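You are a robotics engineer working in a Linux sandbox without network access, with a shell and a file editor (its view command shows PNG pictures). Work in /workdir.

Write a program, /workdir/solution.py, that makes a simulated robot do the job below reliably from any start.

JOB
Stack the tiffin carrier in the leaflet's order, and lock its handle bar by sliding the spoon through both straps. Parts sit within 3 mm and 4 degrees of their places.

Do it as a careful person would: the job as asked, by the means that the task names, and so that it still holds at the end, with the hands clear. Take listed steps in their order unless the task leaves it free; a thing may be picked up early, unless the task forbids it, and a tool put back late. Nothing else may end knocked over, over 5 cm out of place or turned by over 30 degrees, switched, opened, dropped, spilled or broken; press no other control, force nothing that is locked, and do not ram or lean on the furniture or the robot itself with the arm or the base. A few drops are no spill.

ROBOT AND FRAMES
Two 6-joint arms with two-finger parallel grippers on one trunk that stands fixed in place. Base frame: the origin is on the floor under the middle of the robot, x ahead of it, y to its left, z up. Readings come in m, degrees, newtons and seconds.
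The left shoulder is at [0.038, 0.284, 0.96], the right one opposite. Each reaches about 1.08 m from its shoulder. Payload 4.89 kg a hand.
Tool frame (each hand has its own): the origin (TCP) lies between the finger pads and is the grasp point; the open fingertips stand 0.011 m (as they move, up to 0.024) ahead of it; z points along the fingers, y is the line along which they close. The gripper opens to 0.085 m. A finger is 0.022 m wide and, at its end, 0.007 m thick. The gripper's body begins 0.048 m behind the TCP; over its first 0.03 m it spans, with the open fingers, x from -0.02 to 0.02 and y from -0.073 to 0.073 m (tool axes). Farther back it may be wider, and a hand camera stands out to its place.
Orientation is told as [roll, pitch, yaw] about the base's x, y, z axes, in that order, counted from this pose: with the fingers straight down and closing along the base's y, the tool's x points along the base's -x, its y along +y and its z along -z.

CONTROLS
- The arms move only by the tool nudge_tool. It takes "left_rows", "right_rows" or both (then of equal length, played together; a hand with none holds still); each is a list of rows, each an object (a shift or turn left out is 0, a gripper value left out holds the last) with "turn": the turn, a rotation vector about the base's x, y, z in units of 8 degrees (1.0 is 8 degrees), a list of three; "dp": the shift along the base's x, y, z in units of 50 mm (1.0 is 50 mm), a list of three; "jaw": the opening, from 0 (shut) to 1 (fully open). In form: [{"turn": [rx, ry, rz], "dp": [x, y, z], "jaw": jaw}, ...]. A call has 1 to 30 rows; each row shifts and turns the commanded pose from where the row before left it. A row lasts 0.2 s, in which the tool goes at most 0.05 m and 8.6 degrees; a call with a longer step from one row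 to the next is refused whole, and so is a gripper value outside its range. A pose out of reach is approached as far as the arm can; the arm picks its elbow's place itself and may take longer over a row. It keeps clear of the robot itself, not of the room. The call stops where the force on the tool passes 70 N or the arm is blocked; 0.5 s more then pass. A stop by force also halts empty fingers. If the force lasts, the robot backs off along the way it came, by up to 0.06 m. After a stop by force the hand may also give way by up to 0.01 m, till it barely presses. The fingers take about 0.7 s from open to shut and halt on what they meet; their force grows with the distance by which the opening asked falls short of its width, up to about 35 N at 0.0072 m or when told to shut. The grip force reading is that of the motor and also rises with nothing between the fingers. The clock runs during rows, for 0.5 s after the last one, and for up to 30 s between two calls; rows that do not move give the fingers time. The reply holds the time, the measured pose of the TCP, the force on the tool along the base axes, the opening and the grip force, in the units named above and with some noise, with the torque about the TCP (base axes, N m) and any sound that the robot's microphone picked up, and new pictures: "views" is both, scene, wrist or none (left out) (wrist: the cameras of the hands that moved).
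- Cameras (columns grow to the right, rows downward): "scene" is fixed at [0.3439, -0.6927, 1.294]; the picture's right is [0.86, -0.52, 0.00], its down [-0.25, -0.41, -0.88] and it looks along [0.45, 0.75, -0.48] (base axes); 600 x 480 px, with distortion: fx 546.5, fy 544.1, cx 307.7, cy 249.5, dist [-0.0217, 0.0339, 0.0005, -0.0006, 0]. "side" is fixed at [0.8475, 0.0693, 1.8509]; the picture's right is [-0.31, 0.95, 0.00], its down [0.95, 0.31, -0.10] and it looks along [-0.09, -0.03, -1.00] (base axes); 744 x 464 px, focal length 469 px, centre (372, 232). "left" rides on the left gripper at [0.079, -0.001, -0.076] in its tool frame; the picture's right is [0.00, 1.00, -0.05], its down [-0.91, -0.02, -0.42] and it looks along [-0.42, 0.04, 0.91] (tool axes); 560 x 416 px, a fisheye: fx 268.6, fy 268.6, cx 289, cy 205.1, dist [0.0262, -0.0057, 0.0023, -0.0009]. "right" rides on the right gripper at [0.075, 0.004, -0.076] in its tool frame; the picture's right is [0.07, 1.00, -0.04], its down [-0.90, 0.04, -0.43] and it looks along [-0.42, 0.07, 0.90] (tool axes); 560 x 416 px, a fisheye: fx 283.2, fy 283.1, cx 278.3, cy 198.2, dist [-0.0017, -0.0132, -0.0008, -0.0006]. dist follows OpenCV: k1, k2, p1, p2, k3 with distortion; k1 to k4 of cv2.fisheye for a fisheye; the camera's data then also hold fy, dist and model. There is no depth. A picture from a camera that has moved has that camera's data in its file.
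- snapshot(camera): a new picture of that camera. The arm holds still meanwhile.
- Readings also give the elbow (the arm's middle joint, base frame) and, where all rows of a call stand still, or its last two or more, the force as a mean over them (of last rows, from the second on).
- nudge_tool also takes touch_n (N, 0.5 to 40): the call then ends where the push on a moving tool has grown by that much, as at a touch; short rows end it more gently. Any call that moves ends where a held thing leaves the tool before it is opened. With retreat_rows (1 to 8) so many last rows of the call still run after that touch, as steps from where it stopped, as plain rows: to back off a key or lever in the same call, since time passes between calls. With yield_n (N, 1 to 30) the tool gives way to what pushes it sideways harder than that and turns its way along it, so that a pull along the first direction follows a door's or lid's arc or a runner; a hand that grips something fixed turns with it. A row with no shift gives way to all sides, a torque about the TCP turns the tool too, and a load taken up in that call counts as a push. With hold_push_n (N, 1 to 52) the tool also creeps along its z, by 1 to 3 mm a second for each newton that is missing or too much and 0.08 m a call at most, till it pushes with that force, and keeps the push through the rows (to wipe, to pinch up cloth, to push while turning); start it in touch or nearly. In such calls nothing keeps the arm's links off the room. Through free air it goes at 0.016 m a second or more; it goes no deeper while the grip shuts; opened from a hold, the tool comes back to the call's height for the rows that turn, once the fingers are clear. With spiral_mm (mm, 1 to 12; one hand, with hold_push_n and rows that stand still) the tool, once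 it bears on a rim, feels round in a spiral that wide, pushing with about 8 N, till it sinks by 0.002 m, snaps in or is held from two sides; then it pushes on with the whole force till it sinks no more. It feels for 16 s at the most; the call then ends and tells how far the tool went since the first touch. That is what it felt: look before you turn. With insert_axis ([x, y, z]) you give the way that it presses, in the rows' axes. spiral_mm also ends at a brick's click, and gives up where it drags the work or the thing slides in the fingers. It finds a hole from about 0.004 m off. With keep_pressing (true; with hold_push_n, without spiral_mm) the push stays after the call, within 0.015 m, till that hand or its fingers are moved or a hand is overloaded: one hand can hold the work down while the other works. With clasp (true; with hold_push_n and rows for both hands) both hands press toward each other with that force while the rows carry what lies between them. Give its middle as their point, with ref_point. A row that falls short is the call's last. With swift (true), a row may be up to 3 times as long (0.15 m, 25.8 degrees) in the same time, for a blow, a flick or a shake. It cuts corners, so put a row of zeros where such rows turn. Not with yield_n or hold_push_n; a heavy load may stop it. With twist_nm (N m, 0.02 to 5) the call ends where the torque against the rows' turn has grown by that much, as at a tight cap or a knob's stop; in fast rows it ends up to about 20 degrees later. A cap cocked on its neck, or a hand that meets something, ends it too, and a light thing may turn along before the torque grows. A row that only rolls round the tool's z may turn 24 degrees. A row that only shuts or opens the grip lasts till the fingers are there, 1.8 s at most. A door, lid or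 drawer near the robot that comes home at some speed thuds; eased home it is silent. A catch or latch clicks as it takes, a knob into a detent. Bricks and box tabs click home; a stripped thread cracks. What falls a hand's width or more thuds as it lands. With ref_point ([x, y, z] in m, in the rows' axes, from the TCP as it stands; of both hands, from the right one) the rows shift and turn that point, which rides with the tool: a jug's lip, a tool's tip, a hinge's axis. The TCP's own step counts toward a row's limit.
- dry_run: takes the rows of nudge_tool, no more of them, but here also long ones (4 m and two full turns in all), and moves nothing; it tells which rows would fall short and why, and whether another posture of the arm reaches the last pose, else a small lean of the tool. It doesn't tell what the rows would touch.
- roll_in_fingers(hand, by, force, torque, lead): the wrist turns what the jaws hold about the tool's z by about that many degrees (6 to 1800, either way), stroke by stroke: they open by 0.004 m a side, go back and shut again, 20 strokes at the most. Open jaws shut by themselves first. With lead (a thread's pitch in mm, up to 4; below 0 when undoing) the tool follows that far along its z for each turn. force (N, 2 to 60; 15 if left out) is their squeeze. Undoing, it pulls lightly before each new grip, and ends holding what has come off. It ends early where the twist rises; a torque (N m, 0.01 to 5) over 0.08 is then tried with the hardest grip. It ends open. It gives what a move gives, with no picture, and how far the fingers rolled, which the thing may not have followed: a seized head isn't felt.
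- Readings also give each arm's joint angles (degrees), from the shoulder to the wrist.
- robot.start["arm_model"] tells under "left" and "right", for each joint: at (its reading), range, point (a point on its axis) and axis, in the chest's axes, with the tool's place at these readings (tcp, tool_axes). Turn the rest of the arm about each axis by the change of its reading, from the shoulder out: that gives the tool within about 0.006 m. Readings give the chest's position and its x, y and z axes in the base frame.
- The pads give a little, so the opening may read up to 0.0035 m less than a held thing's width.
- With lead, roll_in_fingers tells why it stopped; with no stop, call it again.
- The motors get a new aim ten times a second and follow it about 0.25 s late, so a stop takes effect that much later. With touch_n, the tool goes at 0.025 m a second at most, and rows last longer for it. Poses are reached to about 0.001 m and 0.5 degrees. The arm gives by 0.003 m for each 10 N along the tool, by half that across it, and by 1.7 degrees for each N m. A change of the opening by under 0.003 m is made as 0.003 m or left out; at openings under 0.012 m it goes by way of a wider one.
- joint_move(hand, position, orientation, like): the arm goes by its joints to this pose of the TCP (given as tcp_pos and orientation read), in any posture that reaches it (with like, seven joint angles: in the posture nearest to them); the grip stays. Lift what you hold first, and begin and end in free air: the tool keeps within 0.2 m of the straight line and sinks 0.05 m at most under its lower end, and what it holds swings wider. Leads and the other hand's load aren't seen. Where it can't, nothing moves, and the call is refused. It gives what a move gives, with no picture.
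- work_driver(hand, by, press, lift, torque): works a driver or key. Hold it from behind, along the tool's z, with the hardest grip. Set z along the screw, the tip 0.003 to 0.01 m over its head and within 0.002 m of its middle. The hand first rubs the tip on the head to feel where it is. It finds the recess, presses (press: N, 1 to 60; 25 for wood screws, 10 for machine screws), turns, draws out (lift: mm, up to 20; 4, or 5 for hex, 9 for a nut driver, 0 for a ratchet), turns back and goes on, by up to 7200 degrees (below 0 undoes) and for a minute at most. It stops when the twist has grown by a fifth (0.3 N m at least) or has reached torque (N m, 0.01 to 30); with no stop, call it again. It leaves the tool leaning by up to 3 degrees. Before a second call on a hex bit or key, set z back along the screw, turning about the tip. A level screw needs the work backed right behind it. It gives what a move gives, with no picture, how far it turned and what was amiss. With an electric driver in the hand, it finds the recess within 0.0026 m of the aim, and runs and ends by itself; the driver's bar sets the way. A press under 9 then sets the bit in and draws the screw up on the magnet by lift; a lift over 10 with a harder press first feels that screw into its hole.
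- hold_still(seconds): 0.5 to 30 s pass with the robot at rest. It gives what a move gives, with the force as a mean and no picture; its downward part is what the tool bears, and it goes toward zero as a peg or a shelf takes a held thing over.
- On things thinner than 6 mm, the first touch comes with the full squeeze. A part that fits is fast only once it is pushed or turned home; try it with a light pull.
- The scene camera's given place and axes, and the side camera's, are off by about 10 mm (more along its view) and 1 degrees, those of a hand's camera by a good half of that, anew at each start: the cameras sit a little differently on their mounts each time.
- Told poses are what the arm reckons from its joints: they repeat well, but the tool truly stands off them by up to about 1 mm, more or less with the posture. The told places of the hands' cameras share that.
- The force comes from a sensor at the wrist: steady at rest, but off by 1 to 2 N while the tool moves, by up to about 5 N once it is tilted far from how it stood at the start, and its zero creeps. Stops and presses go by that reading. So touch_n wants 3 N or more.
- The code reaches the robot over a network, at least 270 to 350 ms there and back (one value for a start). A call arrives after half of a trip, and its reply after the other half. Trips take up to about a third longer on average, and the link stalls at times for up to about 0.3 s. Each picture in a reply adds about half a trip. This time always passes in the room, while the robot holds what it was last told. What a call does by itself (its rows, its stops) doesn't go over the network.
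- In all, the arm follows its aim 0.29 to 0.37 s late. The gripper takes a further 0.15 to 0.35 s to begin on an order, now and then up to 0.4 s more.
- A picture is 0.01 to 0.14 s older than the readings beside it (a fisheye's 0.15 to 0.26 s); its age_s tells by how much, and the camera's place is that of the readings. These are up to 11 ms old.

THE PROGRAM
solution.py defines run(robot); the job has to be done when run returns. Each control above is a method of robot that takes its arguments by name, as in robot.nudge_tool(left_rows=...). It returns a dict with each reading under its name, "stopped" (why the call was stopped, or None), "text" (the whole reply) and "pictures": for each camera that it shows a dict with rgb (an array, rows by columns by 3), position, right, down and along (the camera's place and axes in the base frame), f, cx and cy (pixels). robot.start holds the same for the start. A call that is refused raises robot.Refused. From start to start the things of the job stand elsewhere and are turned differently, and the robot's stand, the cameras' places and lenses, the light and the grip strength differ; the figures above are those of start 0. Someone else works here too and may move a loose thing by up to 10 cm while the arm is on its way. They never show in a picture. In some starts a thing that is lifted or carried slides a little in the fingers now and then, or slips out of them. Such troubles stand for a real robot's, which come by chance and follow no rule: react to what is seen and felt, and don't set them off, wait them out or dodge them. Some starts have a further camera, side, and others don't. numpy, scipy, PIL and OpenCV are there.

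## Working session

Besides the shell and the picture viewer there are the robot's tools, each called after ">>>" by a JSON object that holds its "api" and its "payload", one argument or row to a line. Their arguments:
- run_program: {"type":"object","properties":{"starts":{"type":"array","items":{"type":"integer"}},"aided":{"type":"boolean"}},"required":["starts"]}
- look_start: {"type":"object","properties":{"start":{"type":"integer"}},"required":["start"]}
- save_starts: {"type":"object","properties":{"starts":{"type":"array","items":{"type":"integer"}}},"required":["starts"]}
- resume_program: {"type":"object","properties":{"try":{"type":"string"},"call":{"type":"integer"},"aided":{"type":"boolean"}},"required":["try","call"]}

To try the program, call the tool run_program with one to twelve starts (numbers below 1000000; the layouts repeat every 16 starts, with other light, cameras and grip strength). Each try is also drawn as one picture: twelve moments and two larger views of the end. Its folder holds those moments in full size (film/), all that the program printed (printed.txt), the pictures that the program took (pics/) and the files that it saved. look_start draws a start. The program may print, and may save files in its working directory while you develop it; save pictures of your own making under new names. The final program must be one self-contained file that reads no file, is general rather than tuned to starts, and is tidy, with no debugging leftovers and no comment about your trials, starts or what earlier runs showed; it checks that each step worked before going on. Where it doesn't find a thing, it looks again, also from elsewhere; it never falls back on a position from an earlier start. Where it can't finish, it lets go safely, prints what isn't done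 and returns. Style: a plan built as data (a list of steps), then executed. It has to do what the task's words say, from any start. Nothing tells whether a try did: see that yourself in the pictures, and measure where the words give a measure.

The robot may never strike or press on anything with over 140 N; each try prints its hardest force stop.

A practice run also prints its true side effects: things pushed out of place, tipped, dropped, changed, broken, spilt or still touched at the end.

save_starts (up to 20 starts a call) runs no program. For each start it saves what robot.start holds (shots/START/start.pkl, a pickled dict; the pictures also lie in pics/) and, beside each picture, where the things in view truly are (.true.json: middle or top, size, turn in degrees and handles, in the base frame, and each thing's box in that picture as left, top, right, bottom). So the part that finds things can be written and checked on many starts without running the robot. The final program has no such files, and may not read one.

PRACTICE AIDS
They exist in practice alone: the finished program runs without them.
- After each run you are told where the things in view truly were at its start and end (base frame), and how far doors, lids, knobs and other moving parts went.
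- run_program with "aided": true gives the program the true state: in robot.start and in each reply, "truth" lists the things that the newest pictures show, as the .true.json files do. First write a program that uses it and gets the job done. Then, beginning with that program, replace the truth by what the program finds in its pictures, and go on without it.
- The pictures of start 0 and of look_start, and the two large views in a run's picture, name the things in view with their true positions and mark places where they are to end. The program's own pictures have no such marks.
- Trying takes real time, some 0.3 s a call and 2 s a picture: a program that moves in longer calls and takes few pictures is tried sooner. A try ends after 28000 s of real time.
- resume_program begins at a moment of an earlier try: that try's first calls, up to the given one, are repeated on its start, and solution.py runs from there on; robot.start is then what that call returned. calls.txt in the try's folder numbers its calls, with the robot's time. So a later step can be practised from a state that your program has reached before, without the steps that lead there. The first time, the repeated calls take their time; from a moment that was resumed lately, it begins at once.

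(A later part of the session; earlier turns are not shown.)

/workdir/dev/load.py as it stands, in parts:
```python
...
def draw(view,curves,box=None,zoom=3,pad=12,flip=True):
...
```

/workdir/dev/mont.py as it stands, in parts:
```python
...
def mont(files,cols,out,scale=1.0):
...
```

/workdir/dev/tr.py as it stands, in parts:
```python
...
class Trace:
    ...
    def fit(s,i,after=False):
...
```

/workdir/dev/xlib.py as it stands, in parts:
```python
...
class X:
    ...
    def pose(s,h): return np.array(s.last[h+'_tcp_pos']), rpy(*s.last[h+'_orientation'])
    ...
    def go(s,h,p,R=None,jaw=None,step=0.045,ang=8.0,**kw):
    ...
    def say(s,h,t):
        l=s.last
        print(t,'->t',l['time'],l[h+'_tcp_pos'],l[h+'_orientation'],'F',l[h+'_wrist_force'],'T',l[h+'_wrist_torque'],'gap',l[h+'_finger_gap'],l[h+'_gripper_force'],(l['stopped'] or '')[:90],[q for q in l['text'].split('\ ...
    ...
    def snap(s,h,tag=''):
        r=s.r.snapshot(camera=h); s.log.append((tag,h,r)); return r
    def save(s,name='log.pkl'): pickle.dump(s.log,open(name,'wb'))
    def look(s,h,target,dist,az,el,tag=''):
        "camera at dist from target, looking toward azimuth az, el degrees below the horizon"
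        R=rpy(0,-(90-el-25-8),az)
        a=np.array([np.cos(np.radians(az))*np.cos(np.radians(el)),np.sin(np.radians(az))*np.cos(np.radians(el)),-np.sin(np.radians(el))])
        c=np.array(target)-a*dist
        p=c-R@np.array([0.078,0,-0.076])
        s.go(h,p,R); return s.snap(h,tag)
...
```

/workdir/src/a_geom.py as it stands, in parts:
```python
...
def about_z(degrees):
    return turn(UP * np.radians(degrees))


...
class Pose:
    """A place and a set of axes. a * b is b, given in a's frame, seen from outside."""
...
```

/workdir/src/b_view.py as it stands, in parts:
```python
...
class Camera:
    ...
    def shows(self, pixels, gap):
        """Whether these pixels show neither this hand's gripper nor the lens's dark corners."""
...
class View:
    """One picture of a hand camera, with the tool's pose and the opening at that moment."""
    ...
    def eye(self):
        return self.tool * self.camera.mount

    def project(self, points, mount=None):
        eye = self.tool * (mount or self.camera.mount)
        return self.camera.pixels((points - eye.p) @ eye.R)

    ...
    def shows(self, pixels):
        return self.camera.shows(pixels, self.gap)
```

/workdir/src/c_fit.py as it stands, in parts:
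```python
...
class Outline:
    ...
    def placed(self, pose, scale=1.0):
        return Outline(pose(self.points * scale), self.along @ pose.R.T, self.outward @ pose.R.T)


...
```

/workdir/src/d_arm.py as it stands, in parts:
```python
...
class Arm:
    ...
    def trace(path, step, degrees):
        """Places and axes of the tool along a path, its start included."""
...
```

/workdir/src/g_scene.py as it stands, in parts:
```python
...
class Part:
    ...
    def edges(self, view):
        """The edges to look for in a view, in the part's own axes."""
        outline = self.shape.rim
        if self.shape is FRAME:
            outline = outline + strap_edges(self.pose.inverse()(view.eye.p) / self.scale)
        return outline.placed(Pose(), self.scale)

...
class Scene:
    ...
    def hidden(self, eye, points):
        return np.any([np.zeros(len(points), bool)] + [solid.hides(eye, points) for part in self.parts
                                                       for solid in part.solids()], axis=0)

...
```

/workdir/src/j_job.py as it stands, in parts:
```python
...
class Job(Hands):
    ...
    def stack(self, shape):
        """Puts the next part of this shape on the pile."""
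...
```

View /workdir/dev/m1.png

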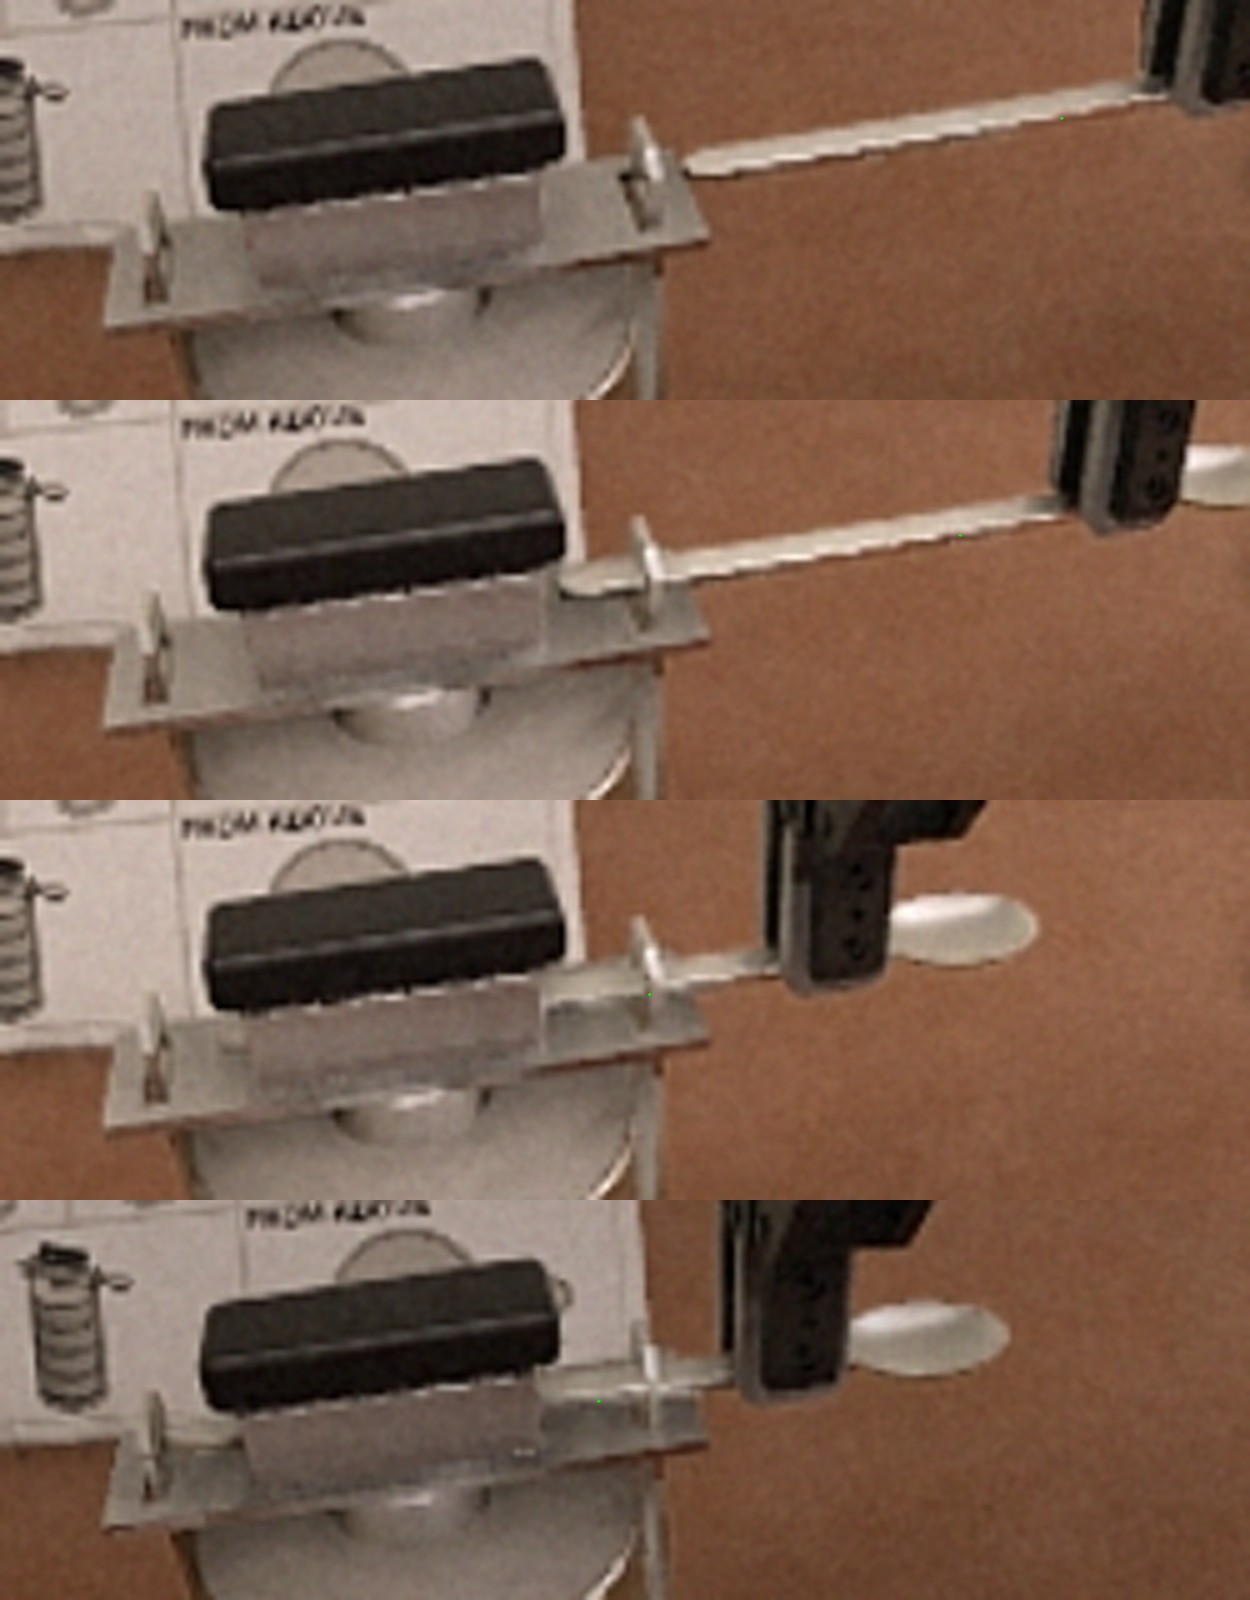

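```bash
cd /workdir && awk '$2>=612 && $2<=654' runs/014_start32/calls.txt | tr '\n' ';' ; cat > dev/x1.py <<'E'
def run(robot):
    x=X(robot)
    p,R=x.pose('right'); x.say('right','start')
    x.go('right',p+[-0.02,-0.05,0])
    p,R=x.pose('right')
    x.snap('right','own')
    sp=p+R[:,2]*0.0235
    for el,d,off,az in ((35,0.15,0.04,-10),(15,0.15,0.04,-10),(0,0.16,0.04,-5),(0,0.15,0.10,-5),(0,0.19,-0.02,0)):
        x.look('left',sp+[0,off,0],d,az,el,'side')
    x.look('left',sp+[0,0.08,0],0.25,-10,35,'side')
    x.save()
E
cat dev/xlib.py dev/x1.py > solution.py
```

```text
277 612.0 s nudge_tool;278 615.6 s nudge_tool;279 616.1 s snapshot;280 619.5 s nudge_tool;281 623.3 s nudge_tool;282 623.7 s snapshot;283 627.8 s nudge_tool;284 628.2 s snapshot;285 629.8 s nudge_tool;286 633.7 s nudge_tool;287 635.5 s nudge_tool;288 637.3 s nudge_tool;289 639.3 s nudge_tool;290 639.7 s snapshot;291 643.4 s nudge_tool;292 646.4 s nudge_tool;293 646.8 s snapshot;294 647.3 s snapshot;295 648.9 s nudge_tool;296 651.5 s nudge_tool;297 651.9 s snapshot;298 652.4 s snapshot;299 654.0 s nudge_tool;
```

>>> {"api": "resume_program", "payload": {
  "try": "014_start32",
  "call": 294,
  "aided": true
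}}

```text
start 32: the program ran to its end; ended at 663 s after 14 calls; force stops 0; side effects: tiffin spoon is still touched; picture: runs/015_start32/film.png
truly, at the start (base frame, m): tiffin carrier frame middle [0.748, 0.074, 0.842], turned 179.0 degrees; tomato rice tier middle [0.641, 0.178, 0.766], turned -81.0 degrees; divider plate middle [0.877, 0.23, 0.75], turned -90.0 degrees; lemon rice tier middle [0.741, -0.207, 0.766], turned -96.0 degrees; divider plate middle [0.844, 0.38, 0.75], turned -149.0 degrees; green beans tier middle [0.673, -0.095, 0.766], turned -20.0 degrees; divider plate middle [0.887, 0.057, 0.75], turned 178.0 degrees; curd rice tier middle [0.628, 0.368, 0.766], turned 33.0 degrees; tiffin carrier lid middle [0.913, -0.072, 0.756], turned 101.0 degrees; handle bar middle [0.726, 0.354, 0.762], turned 93.0 degrees; locking spoon middle [0.857, -0.336, 0.767], turned -153.0 degrees
truly, at the end (base frame, m): tiffin carrier frame middle [0.749, 0.069, 0.842], turned -90.0 degrees; tomato rice tier middle [0.75, 0.069, 0.769], turned -142.0 degrees; divider plate middle [0.751, 0.07, 0.825], turned -120.0 degrees; lemon rice tier middle [0.751, 0.07, 0.807], turned 9.0 degrees; divider plate middle [0.749, 0.069, 0.863], turned 151.0 degrees; green beans tier middle [0.75, 0.069, 0.844], turned 38.0 degrees; divider plate middle [0.751, 0.07, 0.788], turned 148.0 degrees; curd rice tier middle [0.749, 0.069, 0.882], turned -27.0 degrees; tiffin carrier lid middle [0.749, 0.07, 0.909], turned 176.0 degrees; handle bar middle [0.749, 0.07, 0.938], turned 90.0 degrees; locking spoon middle [0.73, -0.147, 0.927], turned -89.0 degrees; wooden spoon rest middle [0.864, -0.335, 0.755], turned -171.0 degrees
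start ->t 647.3 [0.7499, -0.1339, 0.9519] [-0.1, 0.7, 90.4] F [0.2, -0.1, -1.0] T [0.0, 0.01, 0.0] gap 0.0084 73.5  []
go [ 0.7299 -0.1839  0.9519] ->t 649.0 [0.7301, -0.1844, 0.9524] [-0.1, 0.7, 90.4] F [0.3, 0.2, -0.9] T [-0.03, 0.05, -0.01] gap 0.0084 73.5  []
SHORT _force: 73.8
right_joint angles: [8.3, 32.2, 0.0, 76.6, 108.9, 90.0, -82.5]
right_elbow: [0.2829, -0.3801, 1.3201]
left joints allow a turn about the tool's z of: [190.0, -150.0]
chest position: [0.0, -0.0001, 0.96]
chest axes: [[1.0, -0.0001, -0.0001], [0.0001, 1.0, 0.0001], [0.0001, -0.0001, 1.0]]
go [ 0.7084 -0.1409  0.9737] ->t 651.6 [0.7042, -0.131, 0.979] [-0.4, -22.8, -10.6] F [-2.1, 5.0, 2.8] T [-0.25, 0.05, -0.21] gap 0.0 58.0  []
SHORT ight_gripper_force: 72.9
right_joint angles: [8.2, 31.5, 0.0, 78.8, 111.9, 90.2, -83.8]
right_elbow: [0.2789, -0.381, 1.3219]
left joints allow a turn about the tool's z of: [190.0, -150.0]
chest position: [-0.0002, 0.0001, 0.96]
chest axes: [[1.0, 0.0, 0.0001], [0.0, 1.0, 0.0], [-0.0001, 0.0, 1.0]]
go [ 0.6946 -0.1384  0.9634] ->t 653.9 [0.6957, -0.1365, 0.9701] [-2.6, -41.8, -7.9] F [-0.1, 13.1, 14.1] T [-1.04, 0.45, -0.24] gap 0.0 57.9  []
SHORT ight_gripper_force: 73.7
right_joint angles: [8.9, 32.3, 0.0, 76.3, 108.6, 91.1, -81.7]
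right_elbow: [0.2831, -0.378, 1.3191]
left joints allow a turn about the tool's z of: [190.0, -150.0]
chest position: [-0.0001, 0.0001, 0.96]
chest axes: [[1.0, 0.0, -0.0001], [0.0, 1.0, 0.0], [0.0001, 0.0, 1.0]]
go [ 0.6766 -0.14    0.9529] ->t 656.0 [0.6755, -0.1428, 0.9443] [3.7, -57.2, -7.2] F [0.0, -0.6, -0.7] T [0.11, 0.0, 0.13] gap 0.0 57.6  []
go [ 0.6865 -0.0809  0.9529] ->t 657.9 [0.686, -0.0805, 0.954] [-0.2, -56.9, -4.8] F [-1.5, -1.3, -0.2] T [0.17, -0.07, 0.22] gap 0.0 57.8  []
go [ 0.6464 -0.2047  0.9529] ->t 660.0 [0.6457, -0.2045, 0.9543] [0.0, -56.7, 0.1] F [-1.4, 0.0, -0.5] T [0.06, -0.06, 0.03] gap 0.0 57.5  []
go [ 0.6277 -0.0866  1.031 ] ->t 662.5 [0.6271, -0.0866, 1.0321] [-0.2, -22.0, -10.0] F [0.0, -1.2, 0.2] T [0.21, 0.05, 0.09] gap 0.0 58.2  []
```

```bash
cd /workdir/dev && cat > t20.py <<'E'
from tr import *
T=Trace('014_start32')
L=pickle.load(open('/workdir/runs/015_start32/log.pkl','rb'))
ims=[]
for tag,h,r in L[1:]:
    v=View(r['pictures'][h],T.A[h].camera,0.085)
    print([ (t['centre'],t['tilt'],t['yaw']) for t in r['truth'] if t['name'].endswith('spoon')], r.get('right_tcp_pos'),r.get('right_orientation'))
    ims.append(np.ascontiguousarray(v.rgb[::-1,::-1,::-1].astype(np.uint8)))
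mont(ims,3,'/workdir/dev/m1.png',1.0)
E
python t20.py
```

```text
[([0.73, -0.149, 0.926], 1, -89.0)] None None
[([0.729, -0.151, 0.921], 1, -88.0)] None None
[([0.73, -0.147, 0.927], 1, -89.0)] None None
[([0.73, -0.147, 0.927], 1, -89.0)] None None
[([0.73, -0.147, 0.927], 1, -89.0)] None None
[([0.73, -0.147, 0.927], 1, -89.0)] None None
```

View /workdir/dev/m1.png

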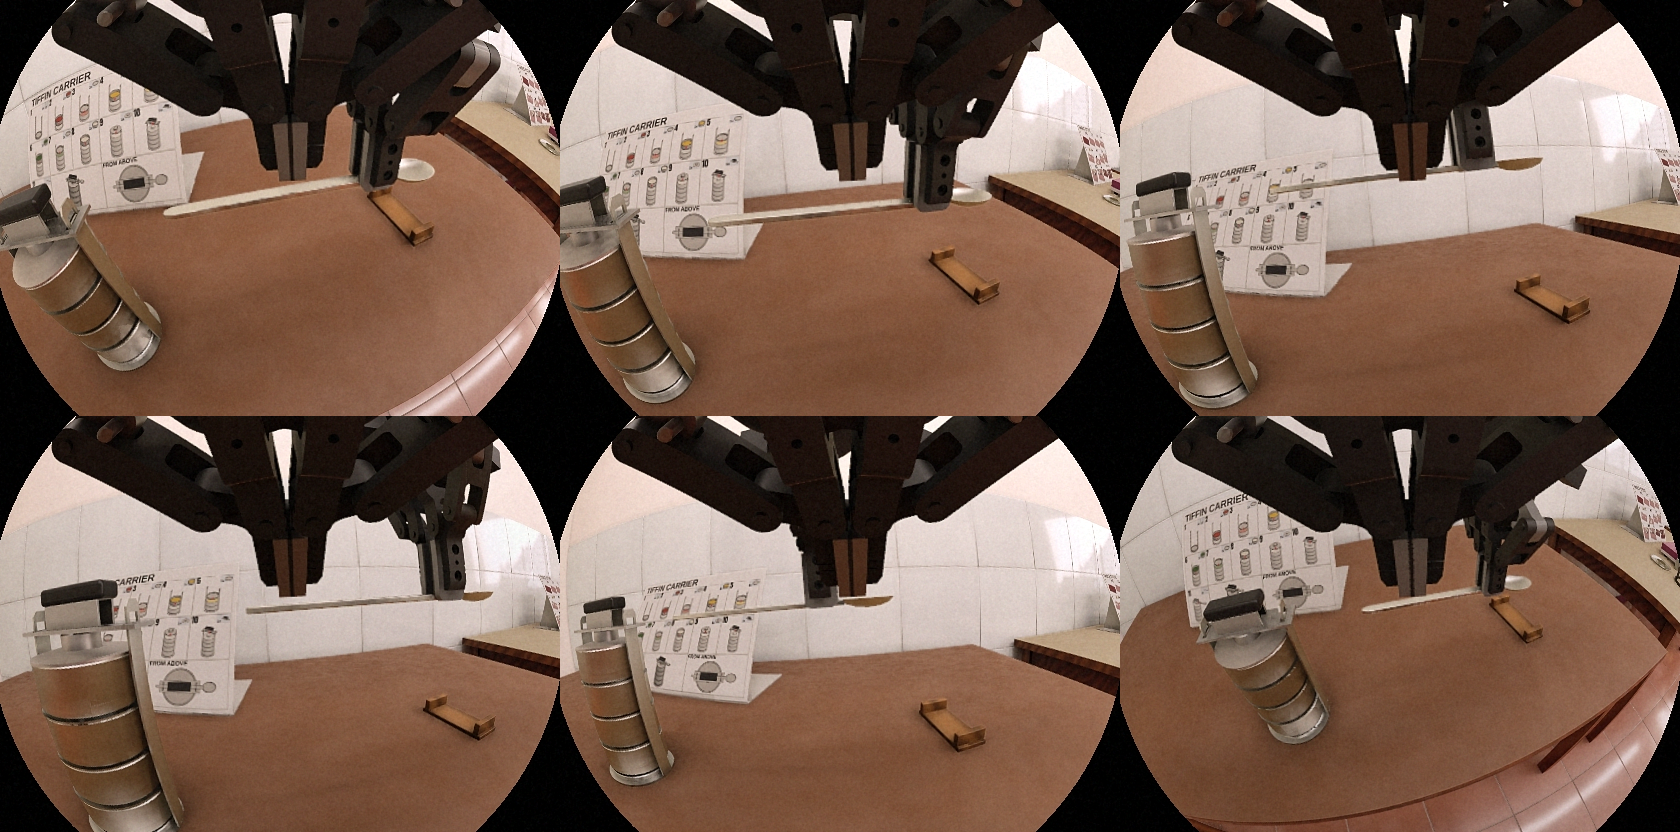

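```bash
cd /workdir/dev && cat > t21.py <<'E'
from tr import *
T=Trace('014_start32')
L=pickle.load(open('/workdir/runs/015_start32/log.pkl','rb'))
V=[View(r['pictures'][h],T.A[h].camera,0.085) for tag,h,r in L]
ims=[]
P=Pose([0.73,-0.147,0.929],about_z(-89.4))
xs=np.arange(-100,100,0.125)/1000; zs=np.arange(14,-14,-0.125)/1000
def grid(im):
    for k in range(0,len(xs),80): im[::4,k]=(255,0,0)
    for k in range(32,len(zs),40): im[k,::6]=(255,0,0)
    return im
for v in V[3:6]:
    X_,Z=np.meshgrid(xs,zs); pts=P(np.stack([X_,0*X_,Z],-1))
    ims.append(grid(cv2.remap(v.rgb,v.project(pts).astype(np.float32),None,cv2.INTER_CUBIC).clip(0,255).astype(np.uint8)[...,::-1].copy()))
zs=np.arange(19,-19,-0.125)/1000
for v in (V[0],V[6]):
    X_,Z=np.meshgrid(xs,zs); pts=P(np.stack([X_,Z,0*X_+0.001+X_*0.02],-1))
    ims.append(grid(cv2.remap(v.rgb,v.project(pts).astype(np.float32),None,cv2.INTER_CUBIC).clip(0,255).astype(np.uint8)[...,::-1].copy()))
cv2.imwrite('m1.png',np.vstack(ims))
E
python t21.py
```

```text
(no output)
```

View /workdir/dev/m1.png

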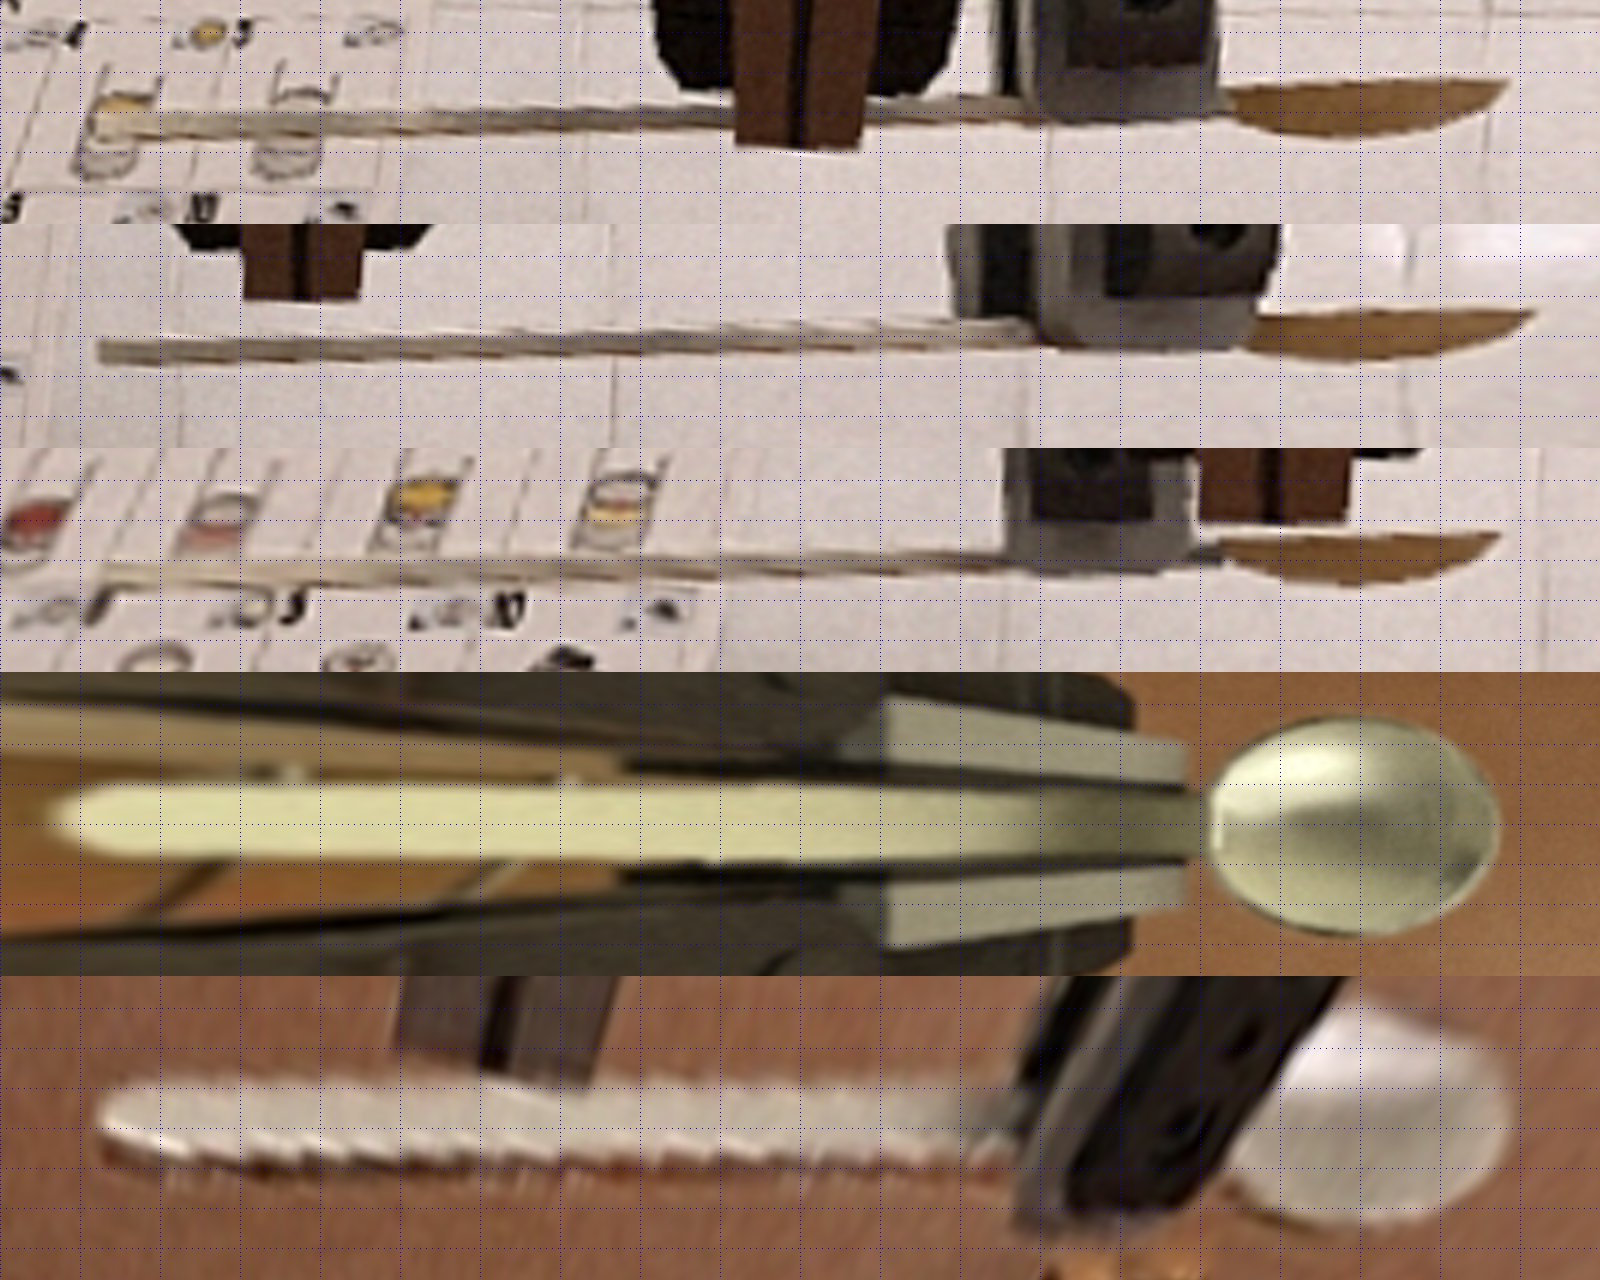

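```bash
cd /workdir/dev && cat > t22.py <<'E'
from tr import *
import os
for f in sorted(glob.glob('/workdir/runs/*/trace.pkl')):
    run=f.split('/')[-2]
    if len(sys.argv)>1 and run[:3] not in sys.argv[1:]: continue
    D=pickle.load(open(f,'rb'))
    if 'cal' not in D: continue
    tr={}
    for t in D['start']['truth']: tr.setdefault(t['name'].split()[-1],[]).append(t)
    nom={'frame':(2,0.1953),'spoon':(0,0.175),'bar':(0,0.12)}
    lo=max((tr[k][0]['size'][i]-0.0005)/n for k,(i,n) in nom.items() if k in tr); hi=min((tr[k][0]['size'][i]+0.0005)/n for k,(i,n) in nom.items() if k in tr)
    s=(lo+hi)/2
    H={'tier':0.0439,'plate':0.0106,'lid':0.024,'frame':0.1953,'bar':0.0344}
    tab=np.mean([tr[k][0]['centre'][2]-h*s/2 for k,h in H.items() if k in tr])
    c=D['cal']
    print(run,'scale %.4f +-%.4f err %.4f  table err %.1f  top err %.1f'%(s,(hi-lo)/2,c['scale']-s,(c['table']-tab)*1e3,(c['table']-tab+0.183*(c['scale']-s))*1e3),[w.round(2) for _,_,w in c['cams']])
E
python t22.py
```

```text
012_start33 scale 1.0099 +-0.0013 err -0.0023  table err 0.1  top err -0.3 [array([0.19, 0.93]), array([0.19, 1.  ])]
012_start34 scale 1.0134 +--0.0009 err -0.0044  table err 0.2  top err -0.6 [array([0.25, 0.97]), array([0.17, 0.85])]
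012_start35 scale 1.0099 +-0.0013 err 0.0007  table err 0.1  top err 0.2 [array([0.02, 0.76]), array([0.04, 0.61])]
012_start37 scale 1.0472 +--0.0014 err 0.0014  table err -0.4  top err -0.2 [array([0.17, 0.85]), array([0.13, 0.85])]
014_start32 scale 0.9991 +-0.0019 err 0.0002  table err 0.4  top err 0.4 [array([0.11, 0.7 ]), array([0.21, 1.05])]
014_start33 scale 1.0099 +-0.0013 err -0.0027  table err -0.0  top err -0.6 [array([0.21, 0.97]), array([0.22, 1.05])]
014_start35 scale 1.0099 +-0.0013 err 0.0005  table err -0.1  top err 0.0 [array([0.01, 0.75]), array([0.06, 0.64])]
014_start38 scale 1.0099 +-0.0013 err -0.0006  table err -0.3  top err -0.4 [array([0.11, 0.76]), array([0.03, 0.89])]
014_start42 scale 1.0443 +-0.0015 err -0.0010  table err 0.0  top err -0.1 [array([0.27, 1.01]), array([0.12, 0.79])]
014_start45 scale 0.9857 +--0.0000 err -0.0016  table err 0.3  top err 0.0 [array([0.08, 0.8 ]), array([0.04, 0.59])]
014_start46 scale 1.0035 +-0.0007 err -0.0040  table err 0.1  top err -0.6 [array([0.3 , 1.16]), array([0.18, 0.89])]
```

```bash
cd /workdir/dev && cat > st.py <<'E'
import re,glob,sys,collections,numpy as np
np.set_printoptions(precision=1,suppress=True,linewidth=170)
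S=collections.defaultdict(list)
for pat in sys.argv[1:]:
  for f in glob.glob(f'/workdir/runs/{pat}*/log.txt'):
    hand='?';k=0
    for l in open(f):
        m=re.search(r' take .* (left|right)',l)
        if m: hand=m.group(1);k=0
        m=re.search(r'fit\d+ (\w+) (\w+) .*sup ([\d.]+) .*err \[(.*?)\] yaw (\S+) tilt ([\d.]+)/(\d+)',l)
        if m:
            e=[float(x) for x in m.group(4).split()]
            who=m.group(1)
            if who=='check_hold': who+=str(min(k,2));k+=1
            if max(map(abs,e))<12: S[who,m.group(2)].append(e+[float(m.group(5)),float(m.group(6))-float(m.group(7)),float(m.group(3))*10])
for k in sorted(S):
    a=np.array(S[k]); print('%-14s %-6s %3d'%(*k,len(a)),'mean',a.mean(0),'sd',a.std(0)[:5],'max',np.abs(a[:,:3]).max(0),'minsup %.2f'%(a[:,5].min()/10))
E
python st.py 014
```

```text
check_hold0    bar      9 mean [ 0.5 -0.1  0.1  0.1  1.   7.3] sd [1.1 0.4 1.3 0.3 0.8] max [3.  0.6 2.4] minsup 0.39
check_hold0    frame    1 mean [ 0.8 -0.9 -2.4 -0.5  0.4  8.9] sd [0. 0. 0. 0. 0.] max [0.8 0.9 2.4] minsup 0.89
check_hold0    lid      5 mean [-0.3  0.2 -0.1  0.   0.1  9.6] sd [0.4 0.3 1.  0.  0.1] max [1.  0.6 1.8] minsup 0.93
check_hold0    plate   21 mean [0.1 0.1 0.4 0.  0.2 9. ] sd [0.5 0.5 0.7 0.  0.1] max [1.  1.2 2. ] minsup 0.68
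check_hold0    spoon    5 mean [ 0.8  0.6 -4.4  0.   2.2  8.2] sd [0.9 1.5 2.8 0.3 1.8] max [1.6 3.1 7.4] minsup 0.79
check_hold0    tier    29 mean [-0.1  0.1 -0.   0.   0.7  8.8] sd [0.5 0.5 0.9 0.  0.3] max [1.2 1.5 1.9] minsup 0.73
check_hold1    bar      9 mean [ 1.  -0.4 -2.2 -0.2  0.2  3.9] sd [2.1 0.4 2.3 0.3 1.4] max [3.9 1.5 5.3] minsup 0.34
check_hold1    lid      5 mean [ 0.1  0.2 -0.3  0.   0.3  9.4] sd [0.4 0.4 0.9 0.  0.2] max [0.8 0.8 1.3] minsup 0.94
check_hold1    plate   20 mean [0.  0.  0.4 0.  0.2 8.4] sd [0.6 0.6 0.6 0.  0.2] max [1.1 1.1 2.2] minsup 0.71
check_hold1    spoon    4 mean [ 0.1  1.1 -0.5  0.  -0.2  6.4] sd [0.2 1.3 3.5 0.2 0.4] max [0.3 3.2 6.1] minsup 0.51
check_hold1    tier    29 mean [ 0.3  0.1 -0.5  0.  -0.4  7.8] sd [0.6 0.7 0.9 0.  0.4] max [1.2 1.5 2. ] minsup 0.48
check_hold2    bar     21 mean [-0.5 -0.2 -4.  -0.1 -1.9  4.1] sd [2.4 0.6 2.7 0.3 1.1] max [4.1 1.7 6.2] minsup 0.36
check_hold2    lid      5 mean [-0.1  0.  -0.6  0.   0.2  9.5] sd [0.4 0.4 1.  0.  0.5] max [0.6 0.6 1.7] minsup 0.94
check_hold2    plate   36 mean [-0.1  0.   0.2  0.   0.3  9. ] sd [0.6 0.6 0.7 0.  0.3] max [1.3 1.3 1.9] minsup 0.78
check_hold2    spoon   12 mean [ 0.1  0.1  0.6  0.  -0.4  6.5] sd [0.2 0.6 1.6 0.3 0.5] max [0.6 1.4 3.8] minsup 0.50
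check_hold2    tier    29 mean [ 0.2  0.2 -0.6  0.  -0.8  8.5] sd [0.6 0.6 0.9 0.  0.4] max [1.  1.5 1.9] minsup 0.61
check_pile     frame   85 mean [ 0.5 -0.  -0.9 -0.2  0.1  7.7] sd [0.5 0.5 1.1 0.4 0.1] max [1.5 1.5 3.4] minsup 0.48
follow_pile    frame    7 mean [ 0.5  0.1 -0.6 -0.4  0.   8. ] sd [0.7 0.8 0.9 0.3 0. ] max [1.2 1.3 2.5] minsup 0.73
follow_pile    lid     31 mean [-0.2  0.3 -0.5  0.   0.1  9.2] sd [0.8 0.4 0.7 0.  0.1] max [1.3 1.  1.3] minsup 0.89
follow_pile    plate   22 mean [ 1.   0.3 -0.8  0.   0.4  9. ] sd [0.9 0.9 1.1 0.  0.2] max [2.7 1.6 2.9] minsup 0.83
follow_pile    tier    33 mean [ 0.2 -0.  -0.3  0.   0.5  8.1] sd [0.8 0.6 1.  0.  0.2] max [1.5 1.3 2.4] minsup 0.57
is_seated      bar      5 mean [-0.5 -0.   0.6 -0.1  1.4  7.2] sd [0.5 0.5 0.6 0.3 0.2] max [1.  0.6 1.1] minsup 0.68
is_seated      lid      5 mean [-0.1  0.4 -0.5  0.   0.2  9.3] sd [0.5 0.5 1.  0.  0.1] max [0.7 1.1 1.3] minsup 0.89
is_seated      plate   20 mean [ 0.3  0.  -0.6  0.   0.4  9.1] sd [0.7 0.5 0.8 0.  0.2] max [1.5 1.2 2.5] minsup 0.80
is_seated      tier    29 mean [ 0.2 -0.2 -0.4  0.   0.5  8.3] sd [0.6 0.6 1.  0.  0.2] max [1.3 1.5 2.7] minsup 0.62
locate         bar     12 mean [ 0.1  0.1  0.1 -0.2  0.1  8.4] sd [0.6 0.5 0.7 0.2 0.4] max [0.8 1.1 1.3] minsup 0.41
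locate         frame   12 mean [ 0.1 -0.2 -0.3 -0.1  0.   8.3] sd [0.8 0.8 0.7 0.3 0. ] max [1.5 1.5 1.3] minsup 0.76
locate         lid      5 mean [-0.2  0.2  0.1  0.   0.   9.8] sd [0.4 0.4 0.8 0.  0. ] max [0.6 0.8 1.7] minsup 0.97
locate         plate   29 mean [-0.   0.1  0.2  0.   0.   9.8] sd [0.5 0.6 0.4 0.  0.1] max [1.  1.4 1.4] minsup 0.94
locate         spoon   19 mean [ 0.1  0.6 -0.5  0.2 -0.9  8.9] sd [0.8 1.5 1.6 0.3 0.4] max [2.3 5.5 4.4] minsup 0.67
locate         tier    32 mean [-0.3  0.2  0.2  0.   0.1  8.9] sd [0.6 0.5 0.6 0.  0.2] max [1.3 1.1 1.4] minsup 0.78
thread_spoon   lid     15 mean [-0.1  0.2 -0.5  0.   0.2  8.3] sd [1.  0.6 0.8 0.  0.2] max [2.1 1.3 2.3] minsup 0.74
```

```bash
cd /workdir/dev && for r in 014_start46 014_start42 014_start33; do grep -E "fit.* bar " ../runs/$r/log.txt | head -4 | cut -c1-150; done; cat > t23.py <<'E'
from tr import *
ims=[]
for run in ('014_start46','014_start42','014_start33'):
    T=Trace(run); n=0
    for i,f in enumerate(T.fits):
        if f['state'][f['parts'][0]][0]=='handle bar' and f['who']=='check_hold' and n<2:
            n+=1; P,V,f=T.fit(i,True); v=V[0]
            pts=[p.edges(v).placed(p.pose).points for p in P]; pts=[q[~T.S.hidden(v.eye.p,q)&v.shows(v.project(q))] for q in pts]
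            ims.append(draw(v,pts,box=[80,130,480,380],zoom=1.7))
mont(ims,2,'/workdir/dev/m1.png',1.0)
E
python t23.py
```

```text
  609   fit73 locate bar [69] sup 0.81 moved [0.7 -0.1 -0.0] [0.0 0.0 0.0] err [-0.8 -0.1 -0.9] yaw 0.0 tilt 0.0/0
  620   fit74 check_hold bar [70] sup 0.84 moved [0.3 -0.2 -0.8] [-0.1 0.6 -0.1] err [-0.1 -0.4 -1.3] yaw 0.0 tilt 0.3/0
  629   fit75 check_hold bar [71] sup 0.44 moved [-1.3 -1.3 -4.1] [-2.5 0.0 -0.0] err [-1.9 -0.2 -5.3] yaw -0.4 tilt 2.3/0
  640   fit77 check_hold bar [72] sup 0.44 moved [0.0 -0.2 -0.6] [-0.2 -0.0 -0.0] err [-1.7 -0.4 -6.2] yaw -0.0 tilt 0.1/3
  567   fit63 locate bar [74] sup 0.95 moved [-0.5 1.1 0.6] [0.0 0.0 0.9] err [0.5 1.1 0.4] yaw -0.1 tilt 0.0/0
  578   fit64 check_hold bar [75] sup 0.82 moved [-0.3 0.1 0.6] [1.3 0.0 -0.0] err [0.3 0.6 2.4] yaw -0.1 tilt 1.3/0
  589   fit65 check_hold bar [76] sup 0.39 moved [2.7 -0.1 -1.7] [1.2 -0.1 0.1] err [3.0 -0.9 -0.0] yaw -0.4 tilt 1.1/1
  606   fit68 is_seated bar [77] sup 0.74 moved [-2.8 0.7 1.1] [0.2 -1.2 0.3] err [0.2 0.4 1.1] yaw -0.0 tilt 1.3/0
  597   fit63 locate bar [75] sup 0.94 moved [-0.6 -1.0 0.2] [0.0 0.0 -0.6] err [0.4 -0.0 0.5] yaw -0.6 tilt 0.0/0
  608   fit64 check_hold bar [76] sup 0.75 moved [-0.6 0.3 -0.8] [-0.1 -0.5 0.0] err [0.4 -0.0 -0.3] yaw 0.3 tilt 0.3/0
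  615   fit65 check_hold bar [77] sup 0.37 moved [0.9 -1.7 -4.6] [-0.9 -0.0 0.1] err [0.9 -1.5 -5.2] yaw -0.4 tilt 0.8/0
  624   fit67 check_hold bar [78] sup 0.36 moved [0.1 -0.1 -0.7] [-0.1 -0.0 0.0] err [0.5 -1.4 -5.6] yaw 0.6 tilt 0.2/1
```

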